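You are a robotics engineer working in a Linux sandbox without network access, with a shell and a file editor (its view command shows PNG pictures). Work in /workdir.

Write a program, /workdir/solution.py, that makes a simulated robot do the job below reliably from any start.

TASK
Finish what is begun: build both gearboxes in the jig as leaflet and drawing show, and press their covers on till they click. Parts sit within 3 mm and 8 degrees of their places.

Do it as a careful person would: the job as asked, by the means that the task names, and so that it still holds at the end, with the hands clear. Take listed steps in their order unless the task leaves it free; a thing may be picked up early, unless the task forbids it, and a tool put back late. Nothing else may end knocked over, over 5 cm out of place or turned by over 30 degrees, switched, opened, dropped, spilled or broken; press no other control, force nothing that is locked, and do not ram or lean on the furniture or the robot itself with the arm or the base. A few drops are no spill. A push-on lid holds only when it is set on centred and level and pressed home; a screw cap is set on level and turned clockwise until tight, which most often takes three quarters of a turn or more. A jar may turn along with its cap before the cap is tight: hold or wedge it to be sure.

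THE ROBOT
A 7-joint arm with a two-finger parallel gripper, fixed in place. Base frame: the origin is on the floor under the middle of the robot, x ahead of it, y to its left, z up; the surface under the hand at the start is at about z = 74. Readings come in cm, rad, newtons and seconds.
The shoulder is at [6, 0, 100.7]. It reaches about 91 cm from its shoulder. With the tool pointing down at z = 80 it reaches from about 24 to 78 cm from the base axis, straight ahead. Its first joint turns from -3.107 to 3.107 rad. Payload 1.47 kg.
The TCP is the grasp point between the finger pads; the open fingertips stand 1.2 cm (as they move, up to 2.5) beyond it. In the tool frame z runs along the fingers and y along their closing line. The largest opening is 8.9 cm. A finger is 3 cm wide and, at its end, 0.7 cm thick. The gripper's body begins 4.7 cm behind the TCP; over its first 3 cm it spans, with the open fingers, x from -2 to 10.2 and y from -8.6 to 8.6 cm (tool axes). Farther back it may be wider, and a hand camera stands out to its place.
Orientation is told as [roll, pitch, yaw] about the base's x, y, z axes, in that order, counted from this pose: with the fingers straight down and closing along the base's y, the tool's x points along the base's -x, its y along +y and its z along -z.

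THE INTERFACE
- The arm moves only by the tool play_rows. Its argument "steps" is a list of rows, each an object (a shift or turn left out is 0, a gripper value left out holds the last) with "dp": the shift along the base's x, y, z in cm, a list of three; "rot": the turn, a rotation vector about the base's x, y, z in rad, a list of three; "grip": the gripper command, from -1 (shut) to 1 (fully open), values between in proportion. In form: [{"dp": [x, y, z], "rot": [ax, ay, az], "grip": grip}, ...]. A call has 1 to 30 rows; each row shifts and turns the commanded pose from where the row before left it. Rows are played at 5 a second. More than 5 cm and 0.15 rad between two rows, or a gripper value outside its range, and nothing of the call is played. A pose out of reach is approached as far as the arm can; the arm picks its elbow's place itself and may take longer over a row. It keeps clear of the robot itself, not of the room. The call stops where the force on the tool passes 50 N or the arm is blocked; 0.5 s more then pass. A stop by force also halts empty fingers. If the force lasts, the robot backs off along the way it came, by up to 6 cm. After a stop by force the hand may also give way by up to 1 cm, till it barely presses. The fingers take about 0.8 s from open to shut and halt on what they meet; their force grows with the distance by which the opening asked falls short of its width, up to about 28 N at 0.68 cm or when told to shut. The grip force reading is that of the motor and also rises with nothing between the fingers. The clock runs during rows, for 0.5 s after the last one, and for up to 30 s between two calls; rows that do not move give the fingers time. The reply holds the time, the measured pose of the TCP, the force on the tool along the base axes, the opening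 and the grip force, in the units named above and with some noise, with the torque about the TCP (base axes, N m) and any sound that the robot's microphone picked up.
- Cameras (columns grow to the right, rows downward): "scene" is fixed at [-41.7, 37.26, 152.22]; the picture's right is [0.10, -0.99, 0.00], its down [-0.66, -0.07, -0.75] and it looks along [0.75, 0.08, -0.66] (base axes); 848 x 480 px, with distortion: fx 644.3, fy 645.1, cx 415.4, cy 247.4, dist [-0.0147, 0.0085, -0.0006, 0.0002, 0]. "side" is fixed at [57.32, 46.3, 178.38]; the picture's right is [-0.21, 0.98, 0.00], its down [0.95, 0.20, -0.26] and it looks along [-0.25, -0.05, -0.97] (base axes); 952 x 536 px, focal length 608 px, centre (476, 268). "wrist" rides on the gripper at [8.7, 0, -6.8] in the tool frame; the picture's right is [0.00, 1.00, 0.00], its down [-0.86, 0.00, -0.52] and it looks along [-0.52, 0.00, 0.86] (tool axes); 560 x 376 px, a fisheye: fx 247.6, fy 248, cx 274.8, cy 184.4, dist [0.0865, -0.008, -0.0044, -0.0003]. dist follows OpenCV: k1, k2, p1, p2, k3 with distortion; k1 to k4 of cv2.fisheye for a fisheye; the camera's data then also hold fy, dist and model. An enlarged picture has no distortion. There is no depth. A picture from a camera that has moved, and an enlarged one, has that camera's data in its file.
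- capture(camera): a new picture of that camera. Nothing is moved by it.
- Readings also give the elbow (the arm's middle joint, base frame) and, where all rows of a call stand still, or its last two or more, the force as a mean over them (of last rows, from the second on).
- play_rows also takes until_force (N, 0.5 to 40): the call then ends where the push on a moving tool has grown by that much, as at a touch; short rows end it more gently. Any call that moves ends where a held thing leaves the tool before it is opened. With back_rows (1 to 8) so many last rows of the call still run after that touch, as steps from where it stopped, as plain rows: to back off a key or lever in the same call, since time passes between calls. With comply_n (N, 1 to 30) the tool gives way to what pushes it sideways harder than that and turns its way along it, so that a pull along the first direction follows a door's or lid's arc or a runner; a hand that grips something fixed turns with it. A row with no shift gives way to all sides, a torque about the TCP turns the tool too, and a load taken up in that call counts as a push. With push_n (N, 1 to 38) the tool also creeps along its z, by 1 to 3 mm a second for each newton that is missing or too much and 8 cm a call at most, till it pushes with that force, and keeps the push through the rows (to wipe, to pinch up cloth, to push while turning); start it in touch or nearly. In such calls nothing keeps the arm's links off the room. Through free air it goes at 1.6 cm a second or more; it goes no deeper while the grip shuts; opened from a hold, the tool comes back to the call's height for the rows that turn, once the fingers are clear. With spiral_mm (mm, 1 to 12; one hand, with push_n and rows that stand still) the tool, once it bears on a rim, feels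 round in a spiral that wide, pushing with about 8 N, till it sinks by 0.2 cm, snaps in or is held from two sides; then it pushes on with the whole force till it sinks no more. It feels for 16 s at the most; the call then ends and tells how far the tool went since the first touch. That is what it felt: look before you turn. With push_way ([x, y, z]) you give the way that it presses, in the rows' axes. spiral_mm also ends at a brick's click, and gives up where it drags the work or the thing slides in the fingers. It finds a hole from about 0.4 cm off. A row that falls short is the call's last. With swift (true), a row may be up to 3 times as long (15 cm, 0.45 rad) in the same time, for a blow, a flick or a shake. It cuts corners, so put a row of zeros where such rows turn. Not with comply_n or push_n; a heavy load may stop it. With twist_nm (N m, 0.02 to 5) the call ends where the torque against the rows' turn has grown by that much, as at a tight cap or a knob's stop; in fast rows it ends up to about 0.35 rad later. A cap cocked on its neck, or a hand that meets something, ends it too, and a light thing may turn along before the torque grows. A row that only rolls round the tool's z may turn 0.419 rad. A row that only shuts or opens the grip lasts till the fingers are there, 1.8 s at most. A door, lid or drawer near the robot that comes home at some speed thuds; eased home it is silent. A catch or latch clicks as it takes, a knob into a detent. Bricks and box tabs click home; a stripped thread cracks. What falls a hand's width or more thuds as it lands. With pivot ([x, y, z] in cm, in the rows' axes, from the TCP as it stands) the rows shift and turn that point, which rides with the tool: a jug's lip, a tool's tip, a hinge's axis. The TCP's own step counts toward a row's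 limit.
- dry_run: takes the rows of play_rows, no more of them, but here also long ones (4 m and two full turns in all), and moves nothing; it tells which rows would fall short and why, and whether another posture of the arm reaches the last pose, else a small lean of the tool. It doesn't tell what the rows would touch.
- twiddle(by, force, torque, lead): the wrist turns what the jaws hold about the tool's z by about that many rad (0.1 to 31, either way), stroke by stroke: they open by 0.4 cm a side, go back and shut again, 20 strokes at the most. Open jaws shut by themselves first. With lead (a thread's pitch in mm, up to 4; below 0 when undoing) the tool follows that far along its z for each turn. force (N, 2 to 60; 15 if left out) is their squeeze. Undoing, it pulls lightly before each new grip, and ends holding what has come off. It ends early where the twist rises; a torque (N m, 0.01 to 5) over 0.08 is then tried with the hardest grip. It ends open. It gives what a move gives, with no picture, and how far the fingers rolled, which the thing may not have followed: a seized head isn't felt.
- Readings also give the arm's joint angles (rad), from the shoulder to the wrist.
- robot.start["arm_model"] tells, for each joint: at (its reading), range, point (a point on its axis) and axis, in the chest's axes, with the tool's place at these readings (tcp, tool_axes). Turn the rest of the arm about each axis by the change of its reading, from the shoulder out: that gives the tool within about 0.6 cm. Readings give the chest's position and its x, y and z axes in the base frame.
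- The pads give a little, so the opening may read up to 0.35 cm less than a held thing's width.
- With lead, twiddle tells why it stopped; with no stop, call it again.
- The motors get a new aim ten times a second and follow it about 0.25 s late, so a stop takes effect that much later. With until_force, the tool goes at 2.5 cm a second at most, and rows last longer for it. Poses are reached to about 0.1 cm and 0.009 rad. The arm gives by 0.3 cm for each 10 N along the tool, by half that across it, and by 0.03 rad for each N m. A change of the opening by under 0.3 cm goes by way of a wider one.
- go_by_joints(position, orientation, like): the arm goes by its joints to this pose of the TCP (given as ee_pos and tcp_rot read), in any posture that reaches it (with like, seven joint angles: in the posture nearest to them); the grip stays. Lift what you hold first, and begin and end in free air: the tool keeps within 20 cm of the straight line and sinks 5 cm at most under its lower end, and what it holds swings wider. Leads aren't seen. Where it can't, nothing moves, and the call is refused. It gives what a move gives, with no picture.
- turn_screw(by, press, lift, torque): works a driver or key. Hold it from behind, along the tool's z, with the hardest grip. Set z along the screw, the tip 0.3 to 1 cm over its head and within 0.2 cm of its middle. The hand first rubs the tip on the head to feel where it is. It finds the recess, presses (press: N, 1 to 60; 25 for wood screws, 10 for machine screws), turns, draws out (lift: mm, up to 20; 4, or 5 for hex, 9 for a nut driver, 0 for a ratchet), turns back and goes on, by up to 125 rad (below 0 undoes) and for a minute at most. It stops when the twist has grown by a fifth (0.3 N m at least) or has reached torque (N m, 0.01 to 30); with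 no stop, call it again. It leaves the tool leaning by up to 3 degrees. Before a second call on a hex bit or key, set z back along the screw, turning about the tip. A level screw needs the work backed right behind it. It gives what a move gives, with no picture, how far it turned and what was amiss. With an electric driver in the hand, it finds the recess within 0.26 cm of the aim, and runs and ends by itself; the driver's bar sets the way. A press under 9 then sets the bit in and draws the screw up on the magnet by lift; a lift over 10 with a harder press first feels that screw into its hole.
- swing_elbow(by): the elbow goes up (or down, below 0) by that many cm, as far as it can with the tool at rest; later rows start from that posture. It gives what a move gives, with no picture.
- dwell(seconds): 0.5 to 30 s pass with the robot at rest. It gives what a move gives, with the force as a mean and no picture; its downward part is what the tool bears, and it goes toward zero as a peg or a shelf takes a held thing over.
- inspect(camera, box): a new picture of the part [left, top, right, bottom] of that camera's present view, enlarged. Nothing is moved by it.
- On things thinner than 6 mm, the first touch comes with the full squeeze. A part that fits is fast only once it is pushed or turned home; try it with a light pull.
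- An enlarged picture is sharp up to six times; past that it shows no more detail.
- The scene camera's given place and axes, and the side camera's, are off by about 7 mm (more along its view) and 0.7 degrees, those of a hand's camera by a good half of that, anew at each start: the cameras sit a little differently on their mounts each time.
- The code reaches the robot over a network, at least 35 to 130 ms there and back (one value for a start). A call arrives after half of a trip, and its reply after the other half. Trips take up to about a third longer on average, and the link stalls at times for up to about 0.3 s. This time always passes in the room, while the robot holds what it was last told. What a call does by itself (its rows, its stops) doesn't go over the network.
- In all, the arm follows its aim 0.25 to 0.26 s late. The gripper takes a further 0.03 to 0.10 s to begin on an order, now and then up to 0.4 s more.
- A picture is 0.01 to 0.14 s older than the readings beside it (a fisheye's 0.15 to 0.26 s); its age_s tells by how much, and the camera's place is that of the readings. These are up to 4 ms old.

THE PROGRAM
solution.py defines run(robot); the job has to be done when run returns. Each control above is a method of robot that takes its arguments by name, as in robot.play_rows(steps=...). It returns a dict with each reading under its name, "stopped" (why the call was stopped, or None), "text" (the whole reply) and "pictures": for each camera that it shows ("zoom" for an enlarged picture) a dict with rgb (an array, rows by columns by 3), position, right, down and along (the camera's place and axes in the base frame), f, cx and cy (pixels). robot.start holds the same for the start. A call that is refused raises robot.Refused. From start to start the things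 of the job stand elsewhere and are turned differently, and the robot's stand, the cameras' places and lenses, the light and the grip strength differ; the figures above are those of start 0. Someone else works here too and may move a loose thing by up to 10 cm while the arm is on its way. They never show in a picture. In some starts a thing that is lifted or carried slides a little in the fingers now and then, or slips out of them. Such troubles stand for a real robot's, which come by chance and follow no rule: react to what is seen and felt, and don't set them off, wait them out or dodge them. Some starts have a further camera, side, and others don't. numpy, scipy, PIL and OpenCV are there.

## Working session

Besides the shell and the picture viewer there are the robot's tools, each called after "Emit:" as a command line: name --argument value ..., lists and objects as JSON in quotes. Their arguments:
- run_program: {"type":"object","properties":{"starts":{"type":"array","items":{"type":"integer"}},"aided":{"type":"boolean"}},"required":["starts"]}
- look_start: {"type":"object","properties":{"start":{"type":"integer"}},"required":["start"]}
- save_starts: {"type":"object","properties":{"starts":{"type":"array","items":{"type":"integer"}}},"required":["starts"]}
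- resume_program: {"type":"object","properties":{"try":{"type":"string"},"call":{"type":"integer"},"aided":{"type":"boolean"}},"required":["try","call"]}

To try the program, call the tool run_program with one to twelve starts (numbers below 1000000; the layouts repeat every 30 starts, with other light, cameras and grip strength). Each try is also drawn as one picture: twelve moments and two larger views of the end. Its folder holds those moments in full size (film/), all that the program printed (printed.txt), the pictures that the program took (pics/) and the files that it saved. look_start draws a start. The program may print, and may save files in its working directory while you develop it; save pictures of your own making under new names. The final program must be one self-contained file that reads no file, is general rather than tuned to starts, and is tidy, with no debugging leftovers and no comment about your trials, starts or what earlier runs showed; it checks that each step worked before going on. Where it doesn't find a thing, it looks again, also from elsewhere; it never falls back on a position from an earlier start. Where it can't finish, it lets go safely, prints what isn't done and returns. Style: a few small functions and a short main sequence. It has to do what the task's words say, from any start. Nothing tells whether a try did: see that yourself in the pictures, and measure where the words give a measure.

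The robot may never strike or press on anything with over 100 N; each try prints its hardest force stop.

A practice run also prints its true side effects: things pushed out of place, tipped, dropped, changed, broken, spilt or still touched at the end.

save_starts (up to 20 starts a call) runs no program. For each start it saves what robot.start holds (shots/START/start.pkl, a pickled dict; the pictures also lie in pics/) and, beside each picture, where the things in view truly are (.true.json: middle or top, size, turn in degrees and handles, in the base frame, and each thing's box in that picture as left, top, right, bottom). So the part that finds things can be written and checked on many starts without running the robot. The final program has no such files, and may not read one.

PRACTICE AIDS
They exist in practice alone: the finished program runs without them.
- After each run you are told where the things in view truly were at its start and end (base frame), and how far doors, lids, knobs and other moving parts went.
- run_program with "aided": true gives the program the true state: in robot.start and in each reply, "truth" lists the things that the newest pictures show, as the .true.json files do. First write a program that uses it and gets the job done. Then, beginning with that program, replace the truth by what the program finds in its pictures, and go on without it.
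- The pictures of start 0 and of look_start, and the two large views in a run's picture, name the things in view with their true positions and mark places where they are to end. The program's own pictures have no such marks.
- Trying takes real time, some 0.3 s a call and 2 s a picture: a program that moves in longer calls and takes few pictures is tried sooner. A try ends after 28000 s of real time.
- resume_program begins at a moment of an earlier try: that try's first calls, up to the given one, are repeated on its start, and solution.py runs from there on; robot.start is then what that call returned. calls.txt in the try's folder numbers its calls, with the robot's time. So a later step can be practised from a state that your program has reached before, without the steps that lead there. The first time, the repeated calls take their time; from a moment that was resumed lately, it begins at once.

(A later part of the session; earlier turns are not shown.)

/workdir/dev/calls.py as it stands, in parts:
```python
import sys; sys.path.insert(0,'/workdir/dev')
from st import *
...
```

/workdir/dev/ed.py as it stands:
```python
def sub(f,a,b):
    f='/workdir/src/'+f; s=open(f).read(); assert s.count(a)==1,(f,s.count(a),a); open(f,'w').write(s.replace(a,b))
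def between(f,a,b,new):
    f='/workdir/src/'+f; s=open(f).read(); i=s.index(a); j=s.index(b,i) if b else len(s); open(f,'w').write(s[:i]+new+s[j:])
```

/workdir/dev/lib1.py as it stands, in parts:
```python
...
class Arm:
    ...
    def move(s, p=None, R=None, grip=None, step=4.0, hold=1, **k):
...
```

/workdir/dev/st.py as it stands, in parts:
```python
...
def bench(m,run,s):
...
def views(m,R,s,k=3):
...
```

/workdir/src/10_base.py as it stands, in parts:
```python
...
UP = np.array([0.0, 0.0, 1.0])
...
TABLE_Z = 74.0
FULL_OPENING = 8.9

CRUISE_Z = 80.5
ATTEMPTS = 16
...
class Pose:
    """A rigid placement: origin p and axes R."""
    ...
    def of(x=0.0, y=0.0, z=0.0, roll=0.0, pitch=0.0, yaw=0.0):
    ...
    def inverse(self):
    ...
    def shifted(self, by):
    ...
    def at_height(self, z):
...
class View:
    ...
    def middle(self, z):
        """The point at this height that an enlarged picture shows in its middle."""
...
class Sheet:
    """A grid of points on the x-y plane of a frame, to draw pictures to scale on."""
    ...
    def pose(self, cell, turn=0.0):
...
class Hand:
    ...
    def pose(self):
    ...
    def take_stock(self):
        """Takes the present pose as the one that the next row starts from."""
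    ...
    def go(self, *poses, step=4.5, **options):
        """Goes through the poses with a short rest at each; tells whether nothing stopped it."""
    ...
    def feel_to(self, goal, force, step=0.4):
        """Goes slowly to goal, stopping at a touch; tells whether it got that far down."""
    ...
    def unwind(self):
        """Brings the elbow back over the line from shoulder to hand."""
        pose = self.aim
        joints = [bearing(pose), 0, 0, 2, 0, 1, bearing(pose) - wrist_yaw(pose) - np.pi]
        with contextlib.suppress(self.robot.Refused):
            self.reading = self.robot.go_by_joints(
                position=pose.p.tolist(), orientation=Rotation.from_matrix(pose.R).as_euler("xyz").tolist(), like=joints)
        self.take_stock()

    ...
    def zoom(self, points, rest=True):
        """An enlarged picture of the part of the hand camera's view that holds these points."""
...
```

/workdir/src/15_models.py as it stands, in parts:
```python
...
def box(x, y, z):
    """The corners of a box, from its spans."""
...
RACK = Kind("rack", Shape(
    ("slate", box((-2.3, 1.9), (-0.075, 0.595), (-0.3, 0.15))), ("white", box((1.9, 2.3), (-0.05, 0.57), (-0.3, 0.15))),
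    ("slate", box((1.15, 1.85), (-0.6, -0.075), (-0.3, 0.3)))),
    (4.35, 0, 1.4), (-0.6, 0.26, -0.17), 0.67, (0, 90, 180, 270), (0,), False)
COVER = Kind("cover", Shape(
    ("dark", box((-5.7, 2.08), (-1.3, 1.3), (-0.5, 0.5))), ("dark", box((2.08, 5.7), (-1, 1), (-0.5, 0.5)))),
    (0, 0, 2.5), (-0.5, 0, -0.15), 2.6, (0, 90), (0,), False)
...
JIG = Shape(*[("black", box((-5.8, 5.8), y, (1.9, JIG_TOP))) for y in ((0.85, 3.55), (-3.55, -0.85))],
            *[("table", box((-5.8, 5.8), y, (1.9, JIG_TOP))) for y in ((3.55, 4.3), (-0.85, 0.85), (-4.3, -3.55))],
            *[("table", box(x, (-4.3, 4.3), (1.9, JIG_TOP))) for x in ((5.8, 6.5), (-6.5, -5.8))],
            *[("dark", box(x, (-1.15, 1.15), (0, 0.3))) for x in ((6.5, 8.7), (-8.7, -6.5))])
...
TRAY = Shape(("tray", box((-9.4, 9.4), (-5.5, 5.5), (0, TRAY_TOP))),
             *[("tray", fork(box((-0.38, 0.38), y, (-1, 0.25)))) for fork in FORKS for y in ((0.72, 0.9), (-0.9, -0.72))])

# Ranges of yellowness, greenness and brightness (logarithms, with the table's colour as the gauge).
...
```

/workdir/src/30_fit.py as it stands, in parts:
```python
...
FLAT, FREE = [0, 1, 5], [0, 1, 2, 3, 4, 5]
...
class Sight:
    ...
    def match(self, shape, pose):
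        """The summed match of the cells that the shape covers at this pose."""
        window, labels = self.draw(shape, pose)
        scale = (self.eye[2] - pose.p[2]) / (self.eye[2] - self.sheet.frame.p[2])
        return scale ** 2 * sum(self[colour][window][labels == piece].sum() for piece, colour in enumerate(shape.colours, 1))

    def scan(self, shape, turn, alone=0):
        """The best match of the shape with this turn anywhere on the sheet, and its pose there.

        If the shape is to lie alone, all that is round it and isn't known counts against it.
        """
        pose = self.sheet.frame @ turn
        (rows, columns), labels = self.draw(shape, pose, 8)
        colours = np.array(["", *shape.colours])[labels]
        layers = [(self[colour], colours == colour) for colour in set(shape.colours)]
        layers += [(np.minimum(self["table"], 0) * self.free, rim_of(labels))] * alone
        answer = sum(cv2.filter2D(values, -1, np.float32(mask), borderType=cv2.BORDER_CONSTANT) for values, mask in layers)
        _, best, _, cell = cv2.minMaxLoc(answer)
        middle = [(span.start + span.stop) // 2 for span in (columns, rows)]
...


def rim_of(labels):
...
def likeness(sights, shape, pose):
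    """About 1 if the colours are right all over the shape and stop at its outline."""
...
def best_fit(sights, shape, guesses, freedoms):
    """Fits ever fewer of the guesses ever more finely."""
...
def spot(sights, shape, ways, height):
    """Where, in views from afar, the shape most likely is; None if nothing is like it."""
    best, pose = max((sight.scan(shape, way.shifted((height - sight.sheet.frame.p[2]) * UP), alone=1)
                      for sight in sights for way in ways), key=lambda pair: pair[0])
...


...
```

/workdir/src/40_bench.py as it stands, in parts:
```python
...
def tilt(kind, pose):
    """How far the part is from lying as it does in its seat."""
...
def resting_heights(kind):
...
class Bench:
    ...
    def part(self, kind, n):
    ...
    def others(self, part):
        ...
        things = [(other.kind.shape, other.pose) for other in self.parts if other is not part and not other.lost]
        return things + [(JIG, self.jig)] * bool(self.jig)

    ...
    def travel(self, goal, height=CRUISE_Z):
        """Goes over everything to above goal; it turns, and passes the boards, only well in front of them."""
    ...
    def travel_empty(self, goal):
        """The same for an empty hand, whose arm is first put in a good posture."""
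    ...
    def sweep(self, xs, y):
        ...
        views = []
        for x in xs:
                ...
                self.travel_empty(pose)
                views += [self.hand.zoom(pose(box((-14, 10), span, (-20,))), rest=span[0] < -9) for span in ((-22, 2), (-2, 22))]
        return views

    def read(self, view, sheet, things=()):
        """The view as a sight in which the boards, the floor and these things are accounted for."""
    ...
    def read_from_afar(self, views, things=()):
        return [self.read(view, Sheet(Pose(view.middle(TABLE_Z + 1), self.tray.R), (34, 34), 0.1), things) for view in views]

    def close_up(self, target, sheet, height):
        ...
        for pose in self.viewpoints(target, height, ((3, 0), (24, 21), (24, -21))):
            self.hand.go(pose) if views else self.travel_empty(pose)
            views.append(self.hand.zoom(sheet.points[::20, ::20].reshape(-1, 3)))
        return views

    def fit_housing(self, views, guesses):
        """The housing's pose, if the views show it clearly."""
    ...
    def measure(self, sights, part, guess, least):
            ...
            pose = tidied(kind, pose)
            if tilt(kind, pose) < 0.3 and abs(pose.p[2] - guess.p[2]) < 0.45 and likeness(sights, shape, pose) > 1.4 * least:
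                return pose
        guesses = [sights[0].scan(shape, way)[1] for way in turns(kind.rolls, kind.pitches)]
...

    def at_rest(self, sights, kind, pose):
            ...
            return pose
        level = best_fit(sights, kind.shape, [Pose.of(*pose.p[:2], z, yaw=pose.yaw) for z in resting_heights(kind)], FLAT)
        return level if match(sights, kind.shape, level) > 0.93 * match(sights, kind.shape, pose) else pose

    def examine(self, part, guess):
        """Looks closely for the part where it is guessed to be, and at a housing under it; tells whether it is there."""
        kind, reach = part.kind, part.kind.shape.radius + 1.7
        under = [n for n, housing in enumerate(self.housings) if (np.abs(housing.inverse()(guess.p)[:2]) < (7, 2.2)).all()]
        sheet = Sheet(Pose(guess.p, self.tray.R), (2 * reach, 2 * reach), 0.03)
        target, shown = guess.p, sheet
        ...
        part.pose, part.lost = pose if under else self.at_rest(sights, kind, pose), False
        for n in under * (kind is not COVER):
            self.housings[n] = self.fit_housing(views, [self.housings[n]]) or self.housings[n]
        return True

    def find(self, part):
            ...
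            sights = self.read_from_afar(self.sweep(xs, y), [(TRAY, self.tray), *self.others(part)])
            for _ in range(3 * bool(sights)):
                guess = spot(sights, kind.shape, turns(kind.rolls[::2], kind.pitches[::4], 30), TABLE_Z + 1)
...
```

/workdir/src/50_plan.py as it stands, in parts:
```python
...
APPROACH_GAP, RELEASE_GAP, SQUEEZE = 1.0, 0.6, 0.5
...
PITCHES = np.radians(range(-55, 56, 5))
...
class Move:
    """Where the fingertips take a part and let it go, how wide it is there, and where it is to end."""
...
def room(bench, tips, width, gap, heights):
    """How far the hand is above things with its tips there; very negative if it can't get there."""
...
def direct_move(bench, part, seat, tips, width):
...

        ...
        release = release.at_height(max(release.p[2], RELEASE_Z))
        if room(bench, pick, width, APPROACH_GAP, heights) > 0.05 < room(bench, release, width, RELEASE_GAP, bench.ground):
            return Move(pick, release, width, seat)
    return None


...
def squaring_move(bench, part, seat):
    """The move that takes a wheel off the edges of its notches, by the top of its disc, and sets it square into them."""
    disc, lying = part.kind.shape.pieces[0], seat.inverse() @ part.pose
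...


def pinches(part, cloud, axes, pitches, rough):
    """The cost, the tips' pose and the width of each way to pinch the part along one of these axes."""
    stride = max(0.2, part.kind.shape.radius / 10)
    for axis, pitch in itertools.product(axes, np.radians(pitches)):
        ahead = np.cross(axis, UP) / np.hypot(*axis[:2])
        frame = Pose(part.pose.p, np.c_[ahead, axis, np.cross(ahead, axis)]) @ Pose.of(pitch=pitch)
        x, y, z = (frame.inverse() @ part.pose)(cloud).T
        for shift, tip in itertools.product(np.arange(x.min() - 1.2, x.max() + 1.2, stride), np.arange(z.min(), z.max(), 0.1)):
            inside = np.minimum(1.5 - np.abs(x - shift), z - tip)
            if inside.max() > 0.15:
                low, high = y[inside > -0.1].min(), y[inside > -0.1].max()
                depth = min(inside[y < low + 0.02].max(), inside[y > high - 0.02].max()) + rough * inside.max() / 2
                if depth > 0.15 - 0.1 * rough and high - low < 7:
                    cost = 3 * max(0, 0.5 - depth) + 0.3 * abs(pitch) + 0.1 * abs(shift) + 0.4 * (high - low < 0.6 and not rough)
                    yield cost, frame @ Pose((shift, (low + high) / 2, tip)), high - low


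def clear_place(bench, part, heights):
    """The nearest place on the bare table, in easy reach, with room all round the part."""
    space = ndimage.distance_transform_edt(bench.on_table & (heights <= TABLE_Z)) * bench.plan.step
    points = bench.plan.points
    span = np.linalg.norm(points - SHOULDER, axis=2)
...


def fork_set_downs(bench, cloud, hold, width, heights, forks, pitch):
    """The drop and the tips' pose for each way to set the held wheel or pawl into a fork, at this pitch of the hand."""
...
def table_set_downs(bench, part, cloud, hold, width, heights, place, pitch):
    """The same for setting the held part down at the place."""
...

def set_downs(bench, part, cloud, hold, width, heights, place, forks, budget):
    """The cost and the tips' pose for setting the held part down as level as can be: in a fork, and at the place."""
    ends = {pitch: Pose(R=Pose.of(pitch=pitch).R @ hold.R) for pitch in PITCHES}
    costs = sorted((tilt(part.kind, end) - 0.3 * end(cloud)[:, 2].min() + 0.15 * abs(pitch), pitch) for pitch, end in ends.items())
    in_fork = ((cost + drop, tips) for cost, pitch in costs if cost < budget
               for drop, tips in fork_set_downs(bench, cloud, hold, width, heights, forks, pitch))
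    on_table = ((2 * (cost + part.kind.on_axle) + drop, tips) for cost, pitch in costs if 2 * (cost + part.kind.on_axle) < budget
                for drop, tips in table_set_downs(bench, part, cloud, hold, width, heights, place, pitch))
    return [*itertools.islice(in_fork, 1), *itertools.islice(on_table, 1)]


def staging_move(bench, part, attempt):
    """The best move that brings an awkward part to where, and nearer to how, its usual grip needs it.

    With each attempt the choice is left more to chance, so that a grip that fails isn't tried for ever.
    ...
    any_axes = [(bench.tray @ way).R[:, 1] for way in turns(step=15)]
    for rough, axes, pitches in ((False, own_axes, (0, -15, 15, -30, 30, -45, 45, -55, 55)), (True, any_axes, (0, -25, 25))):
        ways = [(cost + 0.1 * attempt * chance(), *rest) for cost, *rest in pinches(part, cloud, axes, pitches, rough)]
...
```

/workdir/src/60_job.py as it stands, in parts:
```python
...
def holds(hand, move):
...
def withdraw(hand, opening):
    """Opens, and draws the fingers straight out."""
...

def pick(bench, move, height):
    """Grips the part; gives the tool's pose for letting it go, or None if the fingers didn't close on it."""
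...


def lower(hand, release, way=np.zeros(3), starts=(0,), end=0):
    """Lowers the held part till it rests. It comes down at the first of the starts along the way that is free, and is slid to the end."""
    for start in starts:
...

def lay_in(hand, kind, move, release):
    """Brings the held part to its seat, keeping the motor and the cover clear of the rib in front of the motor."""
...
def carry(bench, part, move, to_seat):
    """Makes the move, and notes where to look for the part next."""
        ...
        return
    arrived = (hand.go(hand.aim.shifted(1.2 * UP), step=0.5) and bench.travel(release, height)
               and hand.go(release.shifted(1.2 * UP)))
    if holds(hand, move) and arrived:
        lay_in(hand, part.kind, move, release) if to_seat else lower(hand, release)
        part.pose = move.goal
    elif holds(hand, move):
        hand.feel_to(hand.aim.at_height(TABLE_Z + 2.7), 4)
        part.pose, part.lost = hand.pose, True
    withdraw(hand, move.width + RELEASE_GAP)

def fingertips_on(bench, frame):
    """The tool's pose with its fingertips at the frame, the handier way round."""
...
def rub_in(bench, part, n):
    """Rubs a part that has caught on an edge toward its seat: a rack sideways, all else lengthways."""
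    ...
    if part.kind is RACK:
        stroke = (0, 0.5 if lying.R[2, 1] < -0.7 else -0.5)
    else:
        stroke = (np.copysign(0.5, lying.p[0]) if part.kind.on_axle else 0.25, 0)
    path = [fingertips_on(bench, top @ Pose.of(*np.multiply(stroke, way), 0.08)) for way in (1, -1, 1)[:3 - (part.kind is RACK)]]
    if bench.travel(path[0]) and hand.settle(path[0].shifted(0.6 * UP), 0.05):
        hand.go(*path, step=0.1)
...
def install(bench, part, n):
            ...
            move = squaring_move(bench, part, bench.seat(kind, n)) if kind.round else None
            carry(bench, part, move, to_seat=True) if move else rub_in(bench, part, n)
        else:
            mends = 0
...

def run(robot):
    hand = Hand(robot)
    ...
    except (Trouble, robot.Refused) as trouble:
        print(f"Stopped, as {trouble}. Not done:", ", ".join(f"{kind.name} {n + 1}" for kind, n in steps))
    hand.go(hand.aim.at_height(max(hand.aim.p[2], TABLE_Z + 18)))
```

```bash
cd /workdir; cat > /tmp/tidy.py <<'E'
import sys; sys.path.insert(0,'/workdir/dev')
from ed import sub, between
sub('10_base.py','''        with contextlib.suppress(self.robot.Refused):
            self.reading = self.robot.go_by_joints(
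                position=pose.p.tolist(), orientation=Rotation.from_matrix(pose.R).as_euler("xyz").tolist(), like=joints)
''','''        angles = Rotation.from_matrix(pose.R).as_euler("xyz").tolist()
        with contextlib.suppress(self.robot.Refused):
            self.reading = self.robot.go_by_joints(position=pose.p.tolist(), orientation=angles, like=joints)
''')
sub('10_base.py','''FULL_OPENING = 8.9

CRUISE_Z''','''FULL_OPENING = 8.9
CRUISE_Z''')
sub('15_models.py','''             *[("tray", fork(box((-0.38, 0.38), y, (-1, 0.25)))) for fork in FORKS for y in ((0.72, 0.9), (-0.9, -0.72))])''',
'''             *[("tray", fork(box((-0.38, 0.38), y, (-1, 0.25))))
               for fork in FORKS for y in ((0.72, 0.9), (-0.9, -0.72))])''')
sub('30_fit.py','''        return scale ** 2 * sum(self[colour][window][labels == piece].sum() for piece, colour in enumerate(shape.colours, 1))''',
'''        return scale ** 2 * sum(self[colour][window][labels == piece].sum()
                                for piece, colour in enumerate(shape.colours, 1))''')
sub('30_fit.py','''        answer = sum(cv2.filter2D(values, -1, np.float32(mask), borderType=cv2.BORDER_CONSTANT) for values, mask in layers)''',
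'''        answer = sum(cv2.filter2D(values, -1, np.float32(mask), borderType=cv2.BORDER_CONSTANT)
                     for values, mask in layers)''')
sub('30_fit.py','''    def scan(self, shape, turn, alone=0):''','''    def scan(self, shape, turn, alone=False):''')
sub('30_fit.py','''        layers += [(np.minimum(self["table"], 0) * self.free, rim_of(labels))] * alone
''','''        if alone:
            layers.append((np.minimum(self["table"], 0) * self.free, rim_of(labels)))
''')
sub('30_fit.py','alone=1)','alone=True)')
sub('40_bench.py','''                views += [self.hand.zoom(pose(box((-14, 10), span, (-20,))), rest=span[0] < -9) for span in ((-22, 2), (-2, 22))]''',
'''                views.append(self.hand.zoom(pose(box((-14, 10), (-22, 2), (-20,)))))
                views.append(self.hand.zoom(pose(box((-14, 10), (-2, 22), (-20,))), rest=False))''')
sub('40_bench.py','''        return [self.read(view, Sheet(Pose(view.middle(TABLE_Z + 1), self.tray.R), (34, 34), 0.1), things) for view in views]''',
'''        return [self.read(view, Sheet(Pose(view.middle(TABLE_Z + 1), self.tray.R), (34, 34), 0.1), things)
                for view in views]''')
sub('40_bench.py','''            self.hand.go(pose) if views else self.travel_empty(pose)
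''','''            if views:
                self.hand.go(pose)
            else:
                self.travel_empty(pose)
''')
sub('40_bench.py','''            if tilt(kind, pose) < 0.3 and abs(pose.p[2] - guess.p[2]) < 0.45 and likeness(sights, shape, pose) > 1.4 * least:
''','''            as_guessed = tilt(kind, pose) < 0.3 and abs(pose.p[2] - guess.p[2]) < 0.45
            if as_guessed and likeness(sights, shape, pose) > 1.4 * least:
''')
sub('40_bench.py','''        level = best_fit(sights, kind.shape, [Pose.of(*pose.p[:2], z, yaw=pose.yaw) for z in resting_heights(kind)], FLAT)
''','''        guesses = [Pose.of(*pose.p[:2], z, yaw=pose.yaw) for z in resting_heights(kind)]
        level = best_fit(sights, kind.shape, guesses, FLAT)
''')
sub('40_bench.py','''        """Looks closely for the part where it is guessed to be, and at a housing under it; tells whether it is there."""''',
'''        """Looks closely where the part is guessed to be, and at a housing under it; tells whether it is there."""''')
sub('40_bench.py','''        under = [n for n, housing in enumerate(self.housings) if (np.abs(housing.inverse()(guess.p)[:2]) < (7, 2.2)).all()]''',
'''        under = [n for n, housing in enumerate(self.housings)
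                 if (np.abs(housing.inverse()(guess.p)[:2]) < (7, 2.2)).all()]''')
sub('40_bench.py','''        for n in under * (kind is not COVER):
            self.housings[n] = self.fit_housing(views, [self.housings[n]]) or self.housings[n]
''','''        if kind is not COVER:
            for n in under:
                self.housings[n] = self.fit_housing(views, [self.housings[n]]) or self.housings[n]
''')
sub('40_bench.py','''            for _ in range(3 * bool(sights)):''','''            for _ in range(3 if sights else 0):''')
sub('40_bench.py','''        return things + [(JIG, self.jig)] * bool(self.jig)''','''        return things + [(JIG, self.jig)]''')
sub('50_plan.py','''        if room(bench, pick, width, APPROACH_GAP, heights) > 0.05 < room(bench, release, width, RELEASE_GAP, bench.ground):
''','''        if (room(bench, pick, width, APPROACH_GAP, heights) > 0.05
                and room(bench, release, width, RELEASE_GAP, bench.ground) > 0.05):
''')
sub('50_plan.py','''    """The move that takes a wheel off the edges of its notches, by the top of its disc, and sets it square into them."""''',
'''    """The move that takes a wheel off the edges of its notches, by the top of its disc, and sets it square in."""''')
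between('50_plan.py','def pinches(','def clear_place(','''def pinches(part, cloud, axes, pitches, rough):
    """The cost, the tips' pose and the width of each way to pinch the part along one of these axes."""
    stride = max(0.2, part.kind.shape.radius / 10)
    for axis, pitch in itertools.product(axes, np.radians(pitches)):
        ahead = np.cross(axis, UP) / np.hypot(*axis[:2])
        frame = Pose(part.pose.p, np.c_[ahead, axis, np.cross(ahead, axis)]) @ Pose.of(pitch=pitch)
        x, y, z = (frame.inverse() @ part.pose)(cloud).T
        shifts, tips = np.arange(x.min() - 1.2, x.max() + 1.2, stride), np.arange(z.min(), z.max(), 0.1)
        for shift, tip in itertools.product(shifts, tips):
            inside = np.minimum(1.5 - np.abs(x - shift), z - tip)
            if inside.max() <= 0.15:
                continue
            low, high = y[inside > -0.1].min(), y[inside > -0.1].max()
            depth = min(inside[y < low + 0.02].max(), inside[y > high - 0.02].max()) + rough * inside.max() / 2
            if depth > 0.15 - 0.1 * rough and high - low < 7:
                thin = high - low < 0.6 and not rough
                cost = 3 * max(0, 0.5 - depth) + 0.3 * abs(pitch) + 0.1 * abs(shift) + 0.4 * thin
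                yield cost, frame @ Pose((shift, (low + high) / 2, tip)), high - low


''')
between('50_plan.py','def set_downs(','def staging_move(','''def set_downs(bench, part, cloud, hold, width, heights, place, forks, budget):
    """The cost and the tips' pose for setting the held part down as level as can be: in a fork, and at the place."""
    ends = {pitch: Pose(R=Pose.of(pitch=pitch).R @ hold.R) for pitch in PITCHES}
    costs = sorted((tilt(part.kind, end) - 0.3 * end(cloud)[:, 2].min() + 0.15 * abs(pitch), pitch)
                   for pitch, end in ends.items())
    table_costs = [(2 * (cost + part.kind.on_axle), pitch) for cost, pitch in costs]
    in_fork = ((cost + drop, tips) for cost, pitch in costs if cost < budget
               for drop, tips in fork_set_downs(bench, cloud, hold, width, heights, forks, pitch))
    on_table = ((cost + drop, tips) for cost, pitch in table_costs if cost < budget
                for drop, tips in table_set_downs(bench, part, cloud, hold, width, heights, place, pitch))
    return [*itertools.islice(in_fork, 1), *itertools.islice(on_table, 1)]


''')
between('50_plan.py','    for rough, axes, pitches in ((False',None,'''    for rough, axes, pitches, homes in ((False, own_axes, (0, -15, 15, -30, 30, -45, 45, -55, 55), forks[:4]),
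                                        (True, any_axes, (0, -25, 25), [])):
        ways = [(cost + 0.1 * attempt * chance(), *rest) for cost, *rest in pinches(part, cloud, axes, pitches, rough)]
        for cost, pick, width in sorted(ways, key=lambda way: way[0]):
            if cost < best[0] and room(bench, pick, width, APPROACH_GAP, heights) > 0.05:
                hold = pick.inverse() @ part.pose
                for extra, release in set_downs(bench, part, cloud, hold, width, heights, place, homes, best[0] - cost):
                    if cost + extra < best[0]:
                        best = (cost + extra, Move(pick, release, width, release @ hold, rough))
        if best[1]:
            return best[1]
    return None
''')
sub('60_job.py','''    """Lowers the held part till it rests. It comes down at the first of the starts along the way that is free, and is slid to the end."""''',
'''    """Lowers the held part at the first of the starts along the way that is free, and slides it to the end."""''')
sub('60_job.py','''    arrived = (hand.go(hand.aim.shifted(1.2 * UP), step=0.5) and bench.travel(release, height)
               and hand.go(release.shifted(1.2 * UP)))
    if holds(hand, move) and arrived:
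        lay_in(hand, part.kind, move, release) if to_seat else lower(hand, release)
        part.pose = move.goal
    elif holds(hand, move):
        hand.feel_to(hand.aim.at_height(TABLE_Z + 2.7), 4)
        part.pose, part.lost = hand.pose, True
''','''    arrived = (hand.go(hand.aim.shifted(1.2 * UP), step=0.5, until_force=15) and bench.travel(release, height)
               and hand.go(release.shifted(1.2 * UP)))
    if holds(hand, move) and arrived:
        if to_seat:
            lay_in(hand, part.kind, move, release)
        else:
            lower(hand, release)
        part.pose = move.goal
    elif holds(hand, move):
        put_down(hand)
        part.pose, part.lost = hand.pose, True
''')
sub('60_job.py','''def pick(bench''','''def put_down(hand):
    """Lowers what the hand holds straight down, till it touches."""
    hand.feel_to(hand.aim.at_height(TABLE_Z + 2.7), 4)


def pick(bench''')
sub('60_job.py','''        stroke = (0, 0.5 if lying.R[2, 1] < -0.7 else -0.5)
    else:
        stroke = (np.copysign(0.5, lying.p[0]) if part.kind.on_axle else 0.25, 0)
    path = [fingertips_on(bench, top @ Pose.of(*np.multiply(stroke, way), 0.08)) for way in (1, -1, 1)[:3 - (part.kind is RACK)]]
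''','''        stroke, ways = (0, 0.5 if lying.R[2, 1] < -0.7 else -0.5), (1, -1)
    else:
        stroke, ways = (np.copysign(0.5, lying.p[0]) if part.kind.on_axle else 0.25, 0), (1, -1, 1)
    path = [fingertips_on(bench, top @ Pose.of(*np.multiply(stroke, way), 0.08)) for way in ways]
''')
sub('60_job.py','''            carry(bench, part, move, to_seat=True) if move else rub_in(bench, part, n)
''','''            if move:
                carry(bench, part, move, to_seat=True)
            else:
                rub_in(bench, part, n)
''')
sub('60_job.py','''def run(robot):''','''def clear_away(hand):
    """Sets down what the hand may still hold, and lifts the hand clear of the work."""
    hand.take_stock()
    if hand.width > hand.opening + 0.15:
        put_down(hand)
        withdraw(hand, hand.width + RELEASE_GAP)
    hand.go(hand.aim.at_height(max(hand.aim.p[2], TABLE_Z + 18)))


def run(robot):''')
sub('60_job.py','''for kind, n in steps))
    hand.go(hand.aim.at_height(max(hand.aim.p[2], TABLE_Z + 18)))''','''for kind, n in steps))
    clear_away(hand)''')
E
python3 /tmp/tidy.py; awk 'length>120{print FILENAME": "FNR": "length}' src/*.py; grep -n "self.others(\|\.relief(" src/*.py; python3 dev/calls.py runs/025_start55 1505 1519
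```

```text
src/40_bench.py:65:        for shape, pose in self.others(None) + [(HOUSING, housing) for housing in self.housings]:
src/40_bench.py:109:        points = np.vstack([pose(shape.cloud) for shape, pose in [(TRAY, self.tray), *self.others(part)]])
src/40_bench.py:239:        sights = [self.read(view, sheet, self.others(part)) for view in views]
src/40_bench.py:256:            sights = self.read_from_afar(self.sweep(xs, y), [(TRAY, self.tray), *self.others(part)])
src/50_plan.py:36:    heights = bench.relief(part)
src/50_plan.py:133:    shape, heights, chance = part.kind.shape, bench.relief(part), np.random.default_rng(attempt).random
1505 play_ 5  g2.10 -> [18.4  -7.95  2.83] y-7 w2.65 gf16.0 F[0.2, 0.5, 0.7] 
1506 play_ 4  g2.10 -> [18.37 -7.97  4.02] y-7 w2.65 gf16.6 F[-1.0, -0.2, 0.4] 
1507 play_ 8  g2.10 -> [-0.32 -1.95  6.42] y-0 w2.65 gf16.5 F[0.5, 0.6, 0.1] 
1508 play_ 2  g2.10 -> [-0.28 -1.97  5.97] y-0 w2.65 gf16.5 F[0.5, 0.0, -0.1] 
1509 play_ 2 {'until_force': 5} g2.10 -> [-0.18 -1.96  5.86] y-0 w2.65 gf16.5 F[-0.1, 0.5, 0.1] 
1510 play_ 4  g2.10 -> [-0.16 -2.05  5.66] y-0 w2.65 gf16.0 F[0.4, -0.5, -0.1] 
1511 play_ 7 {'until_force': 5} g2.10 -> [-0.25 -2.14  5.02] y-0 w2.65 gf16.3 F[0.4, 0.1, 0.2] 
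1512 play_ 2  g2.10 -> [-0.28 -2.04  5.  ] y-0 w2.65 gf16.2 F[0.1, 0.3, 0.0] 
1513 play_ 3  g3.20 -> [-0.27 -2.04  5.  ] y0 w3.23 gf0.1 F[-0.7, -0.7, 0.1] 
1514 play_ 4  g3.20 -> [-0.28 -2.07  6.39] y0 w3.23 gf0.0 F[0.1, -0.5, -0.2] 
1515 play_ 4  g0.80 -> [-0.36 -2.05  7.07] y0 w0.87 gf0.0 F[0.3, -0.1, 0.9] 
1516 play_ 2  g0.80 -> [-0.43 -2.16  6.38] y0 w0.87 gf0.0 F[-0.1, -0.6, -0.6] 
1517 play_ 21 {'until_force': 12} g0.80 -> [-0.37 -1.95  5.51] y0 w1.2 gf0.0 F[0.0, 0.5, 1.4] stopped in row 14: the force on the tool changed b
1518 play_ 2  g0.80 -> [-0.45 -2.3   6.91] y-0 w0.69 gf0.1 F[0.9, 0.0, 0.1] 
1519 play_ 4  g0.80 -> [-0.35 -2.35 17.85] y-0 w0.69 gf0.1 F[0.0, 1.0, 0.1] 
```

```bash
cd /workdir; python3 - <<'E'
import sys; sys.path.insert(0,'/workdir/dev')
from ed import sub
sub('60_job.py','if hand.width > hand.opening + 0.15:','if hand.reading["grip_force"] > 5:')
E
cat src/*.py > solution.py; python3 -c "import ast;ast.parse(open('solution.py').read());import solution"; wc -l solution.py; grep -n "open(\|pickle\|truth\|print(" solution.py
```

```text
1273 solution.py
1270:        print("Both gearboxes are built, and their covers have clicked on.")
1272:        print(f"Stopped, as {trouble}. Not done:", ", ".join(f"{kind.name} {n + 1}" for kind, n in steps))
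```

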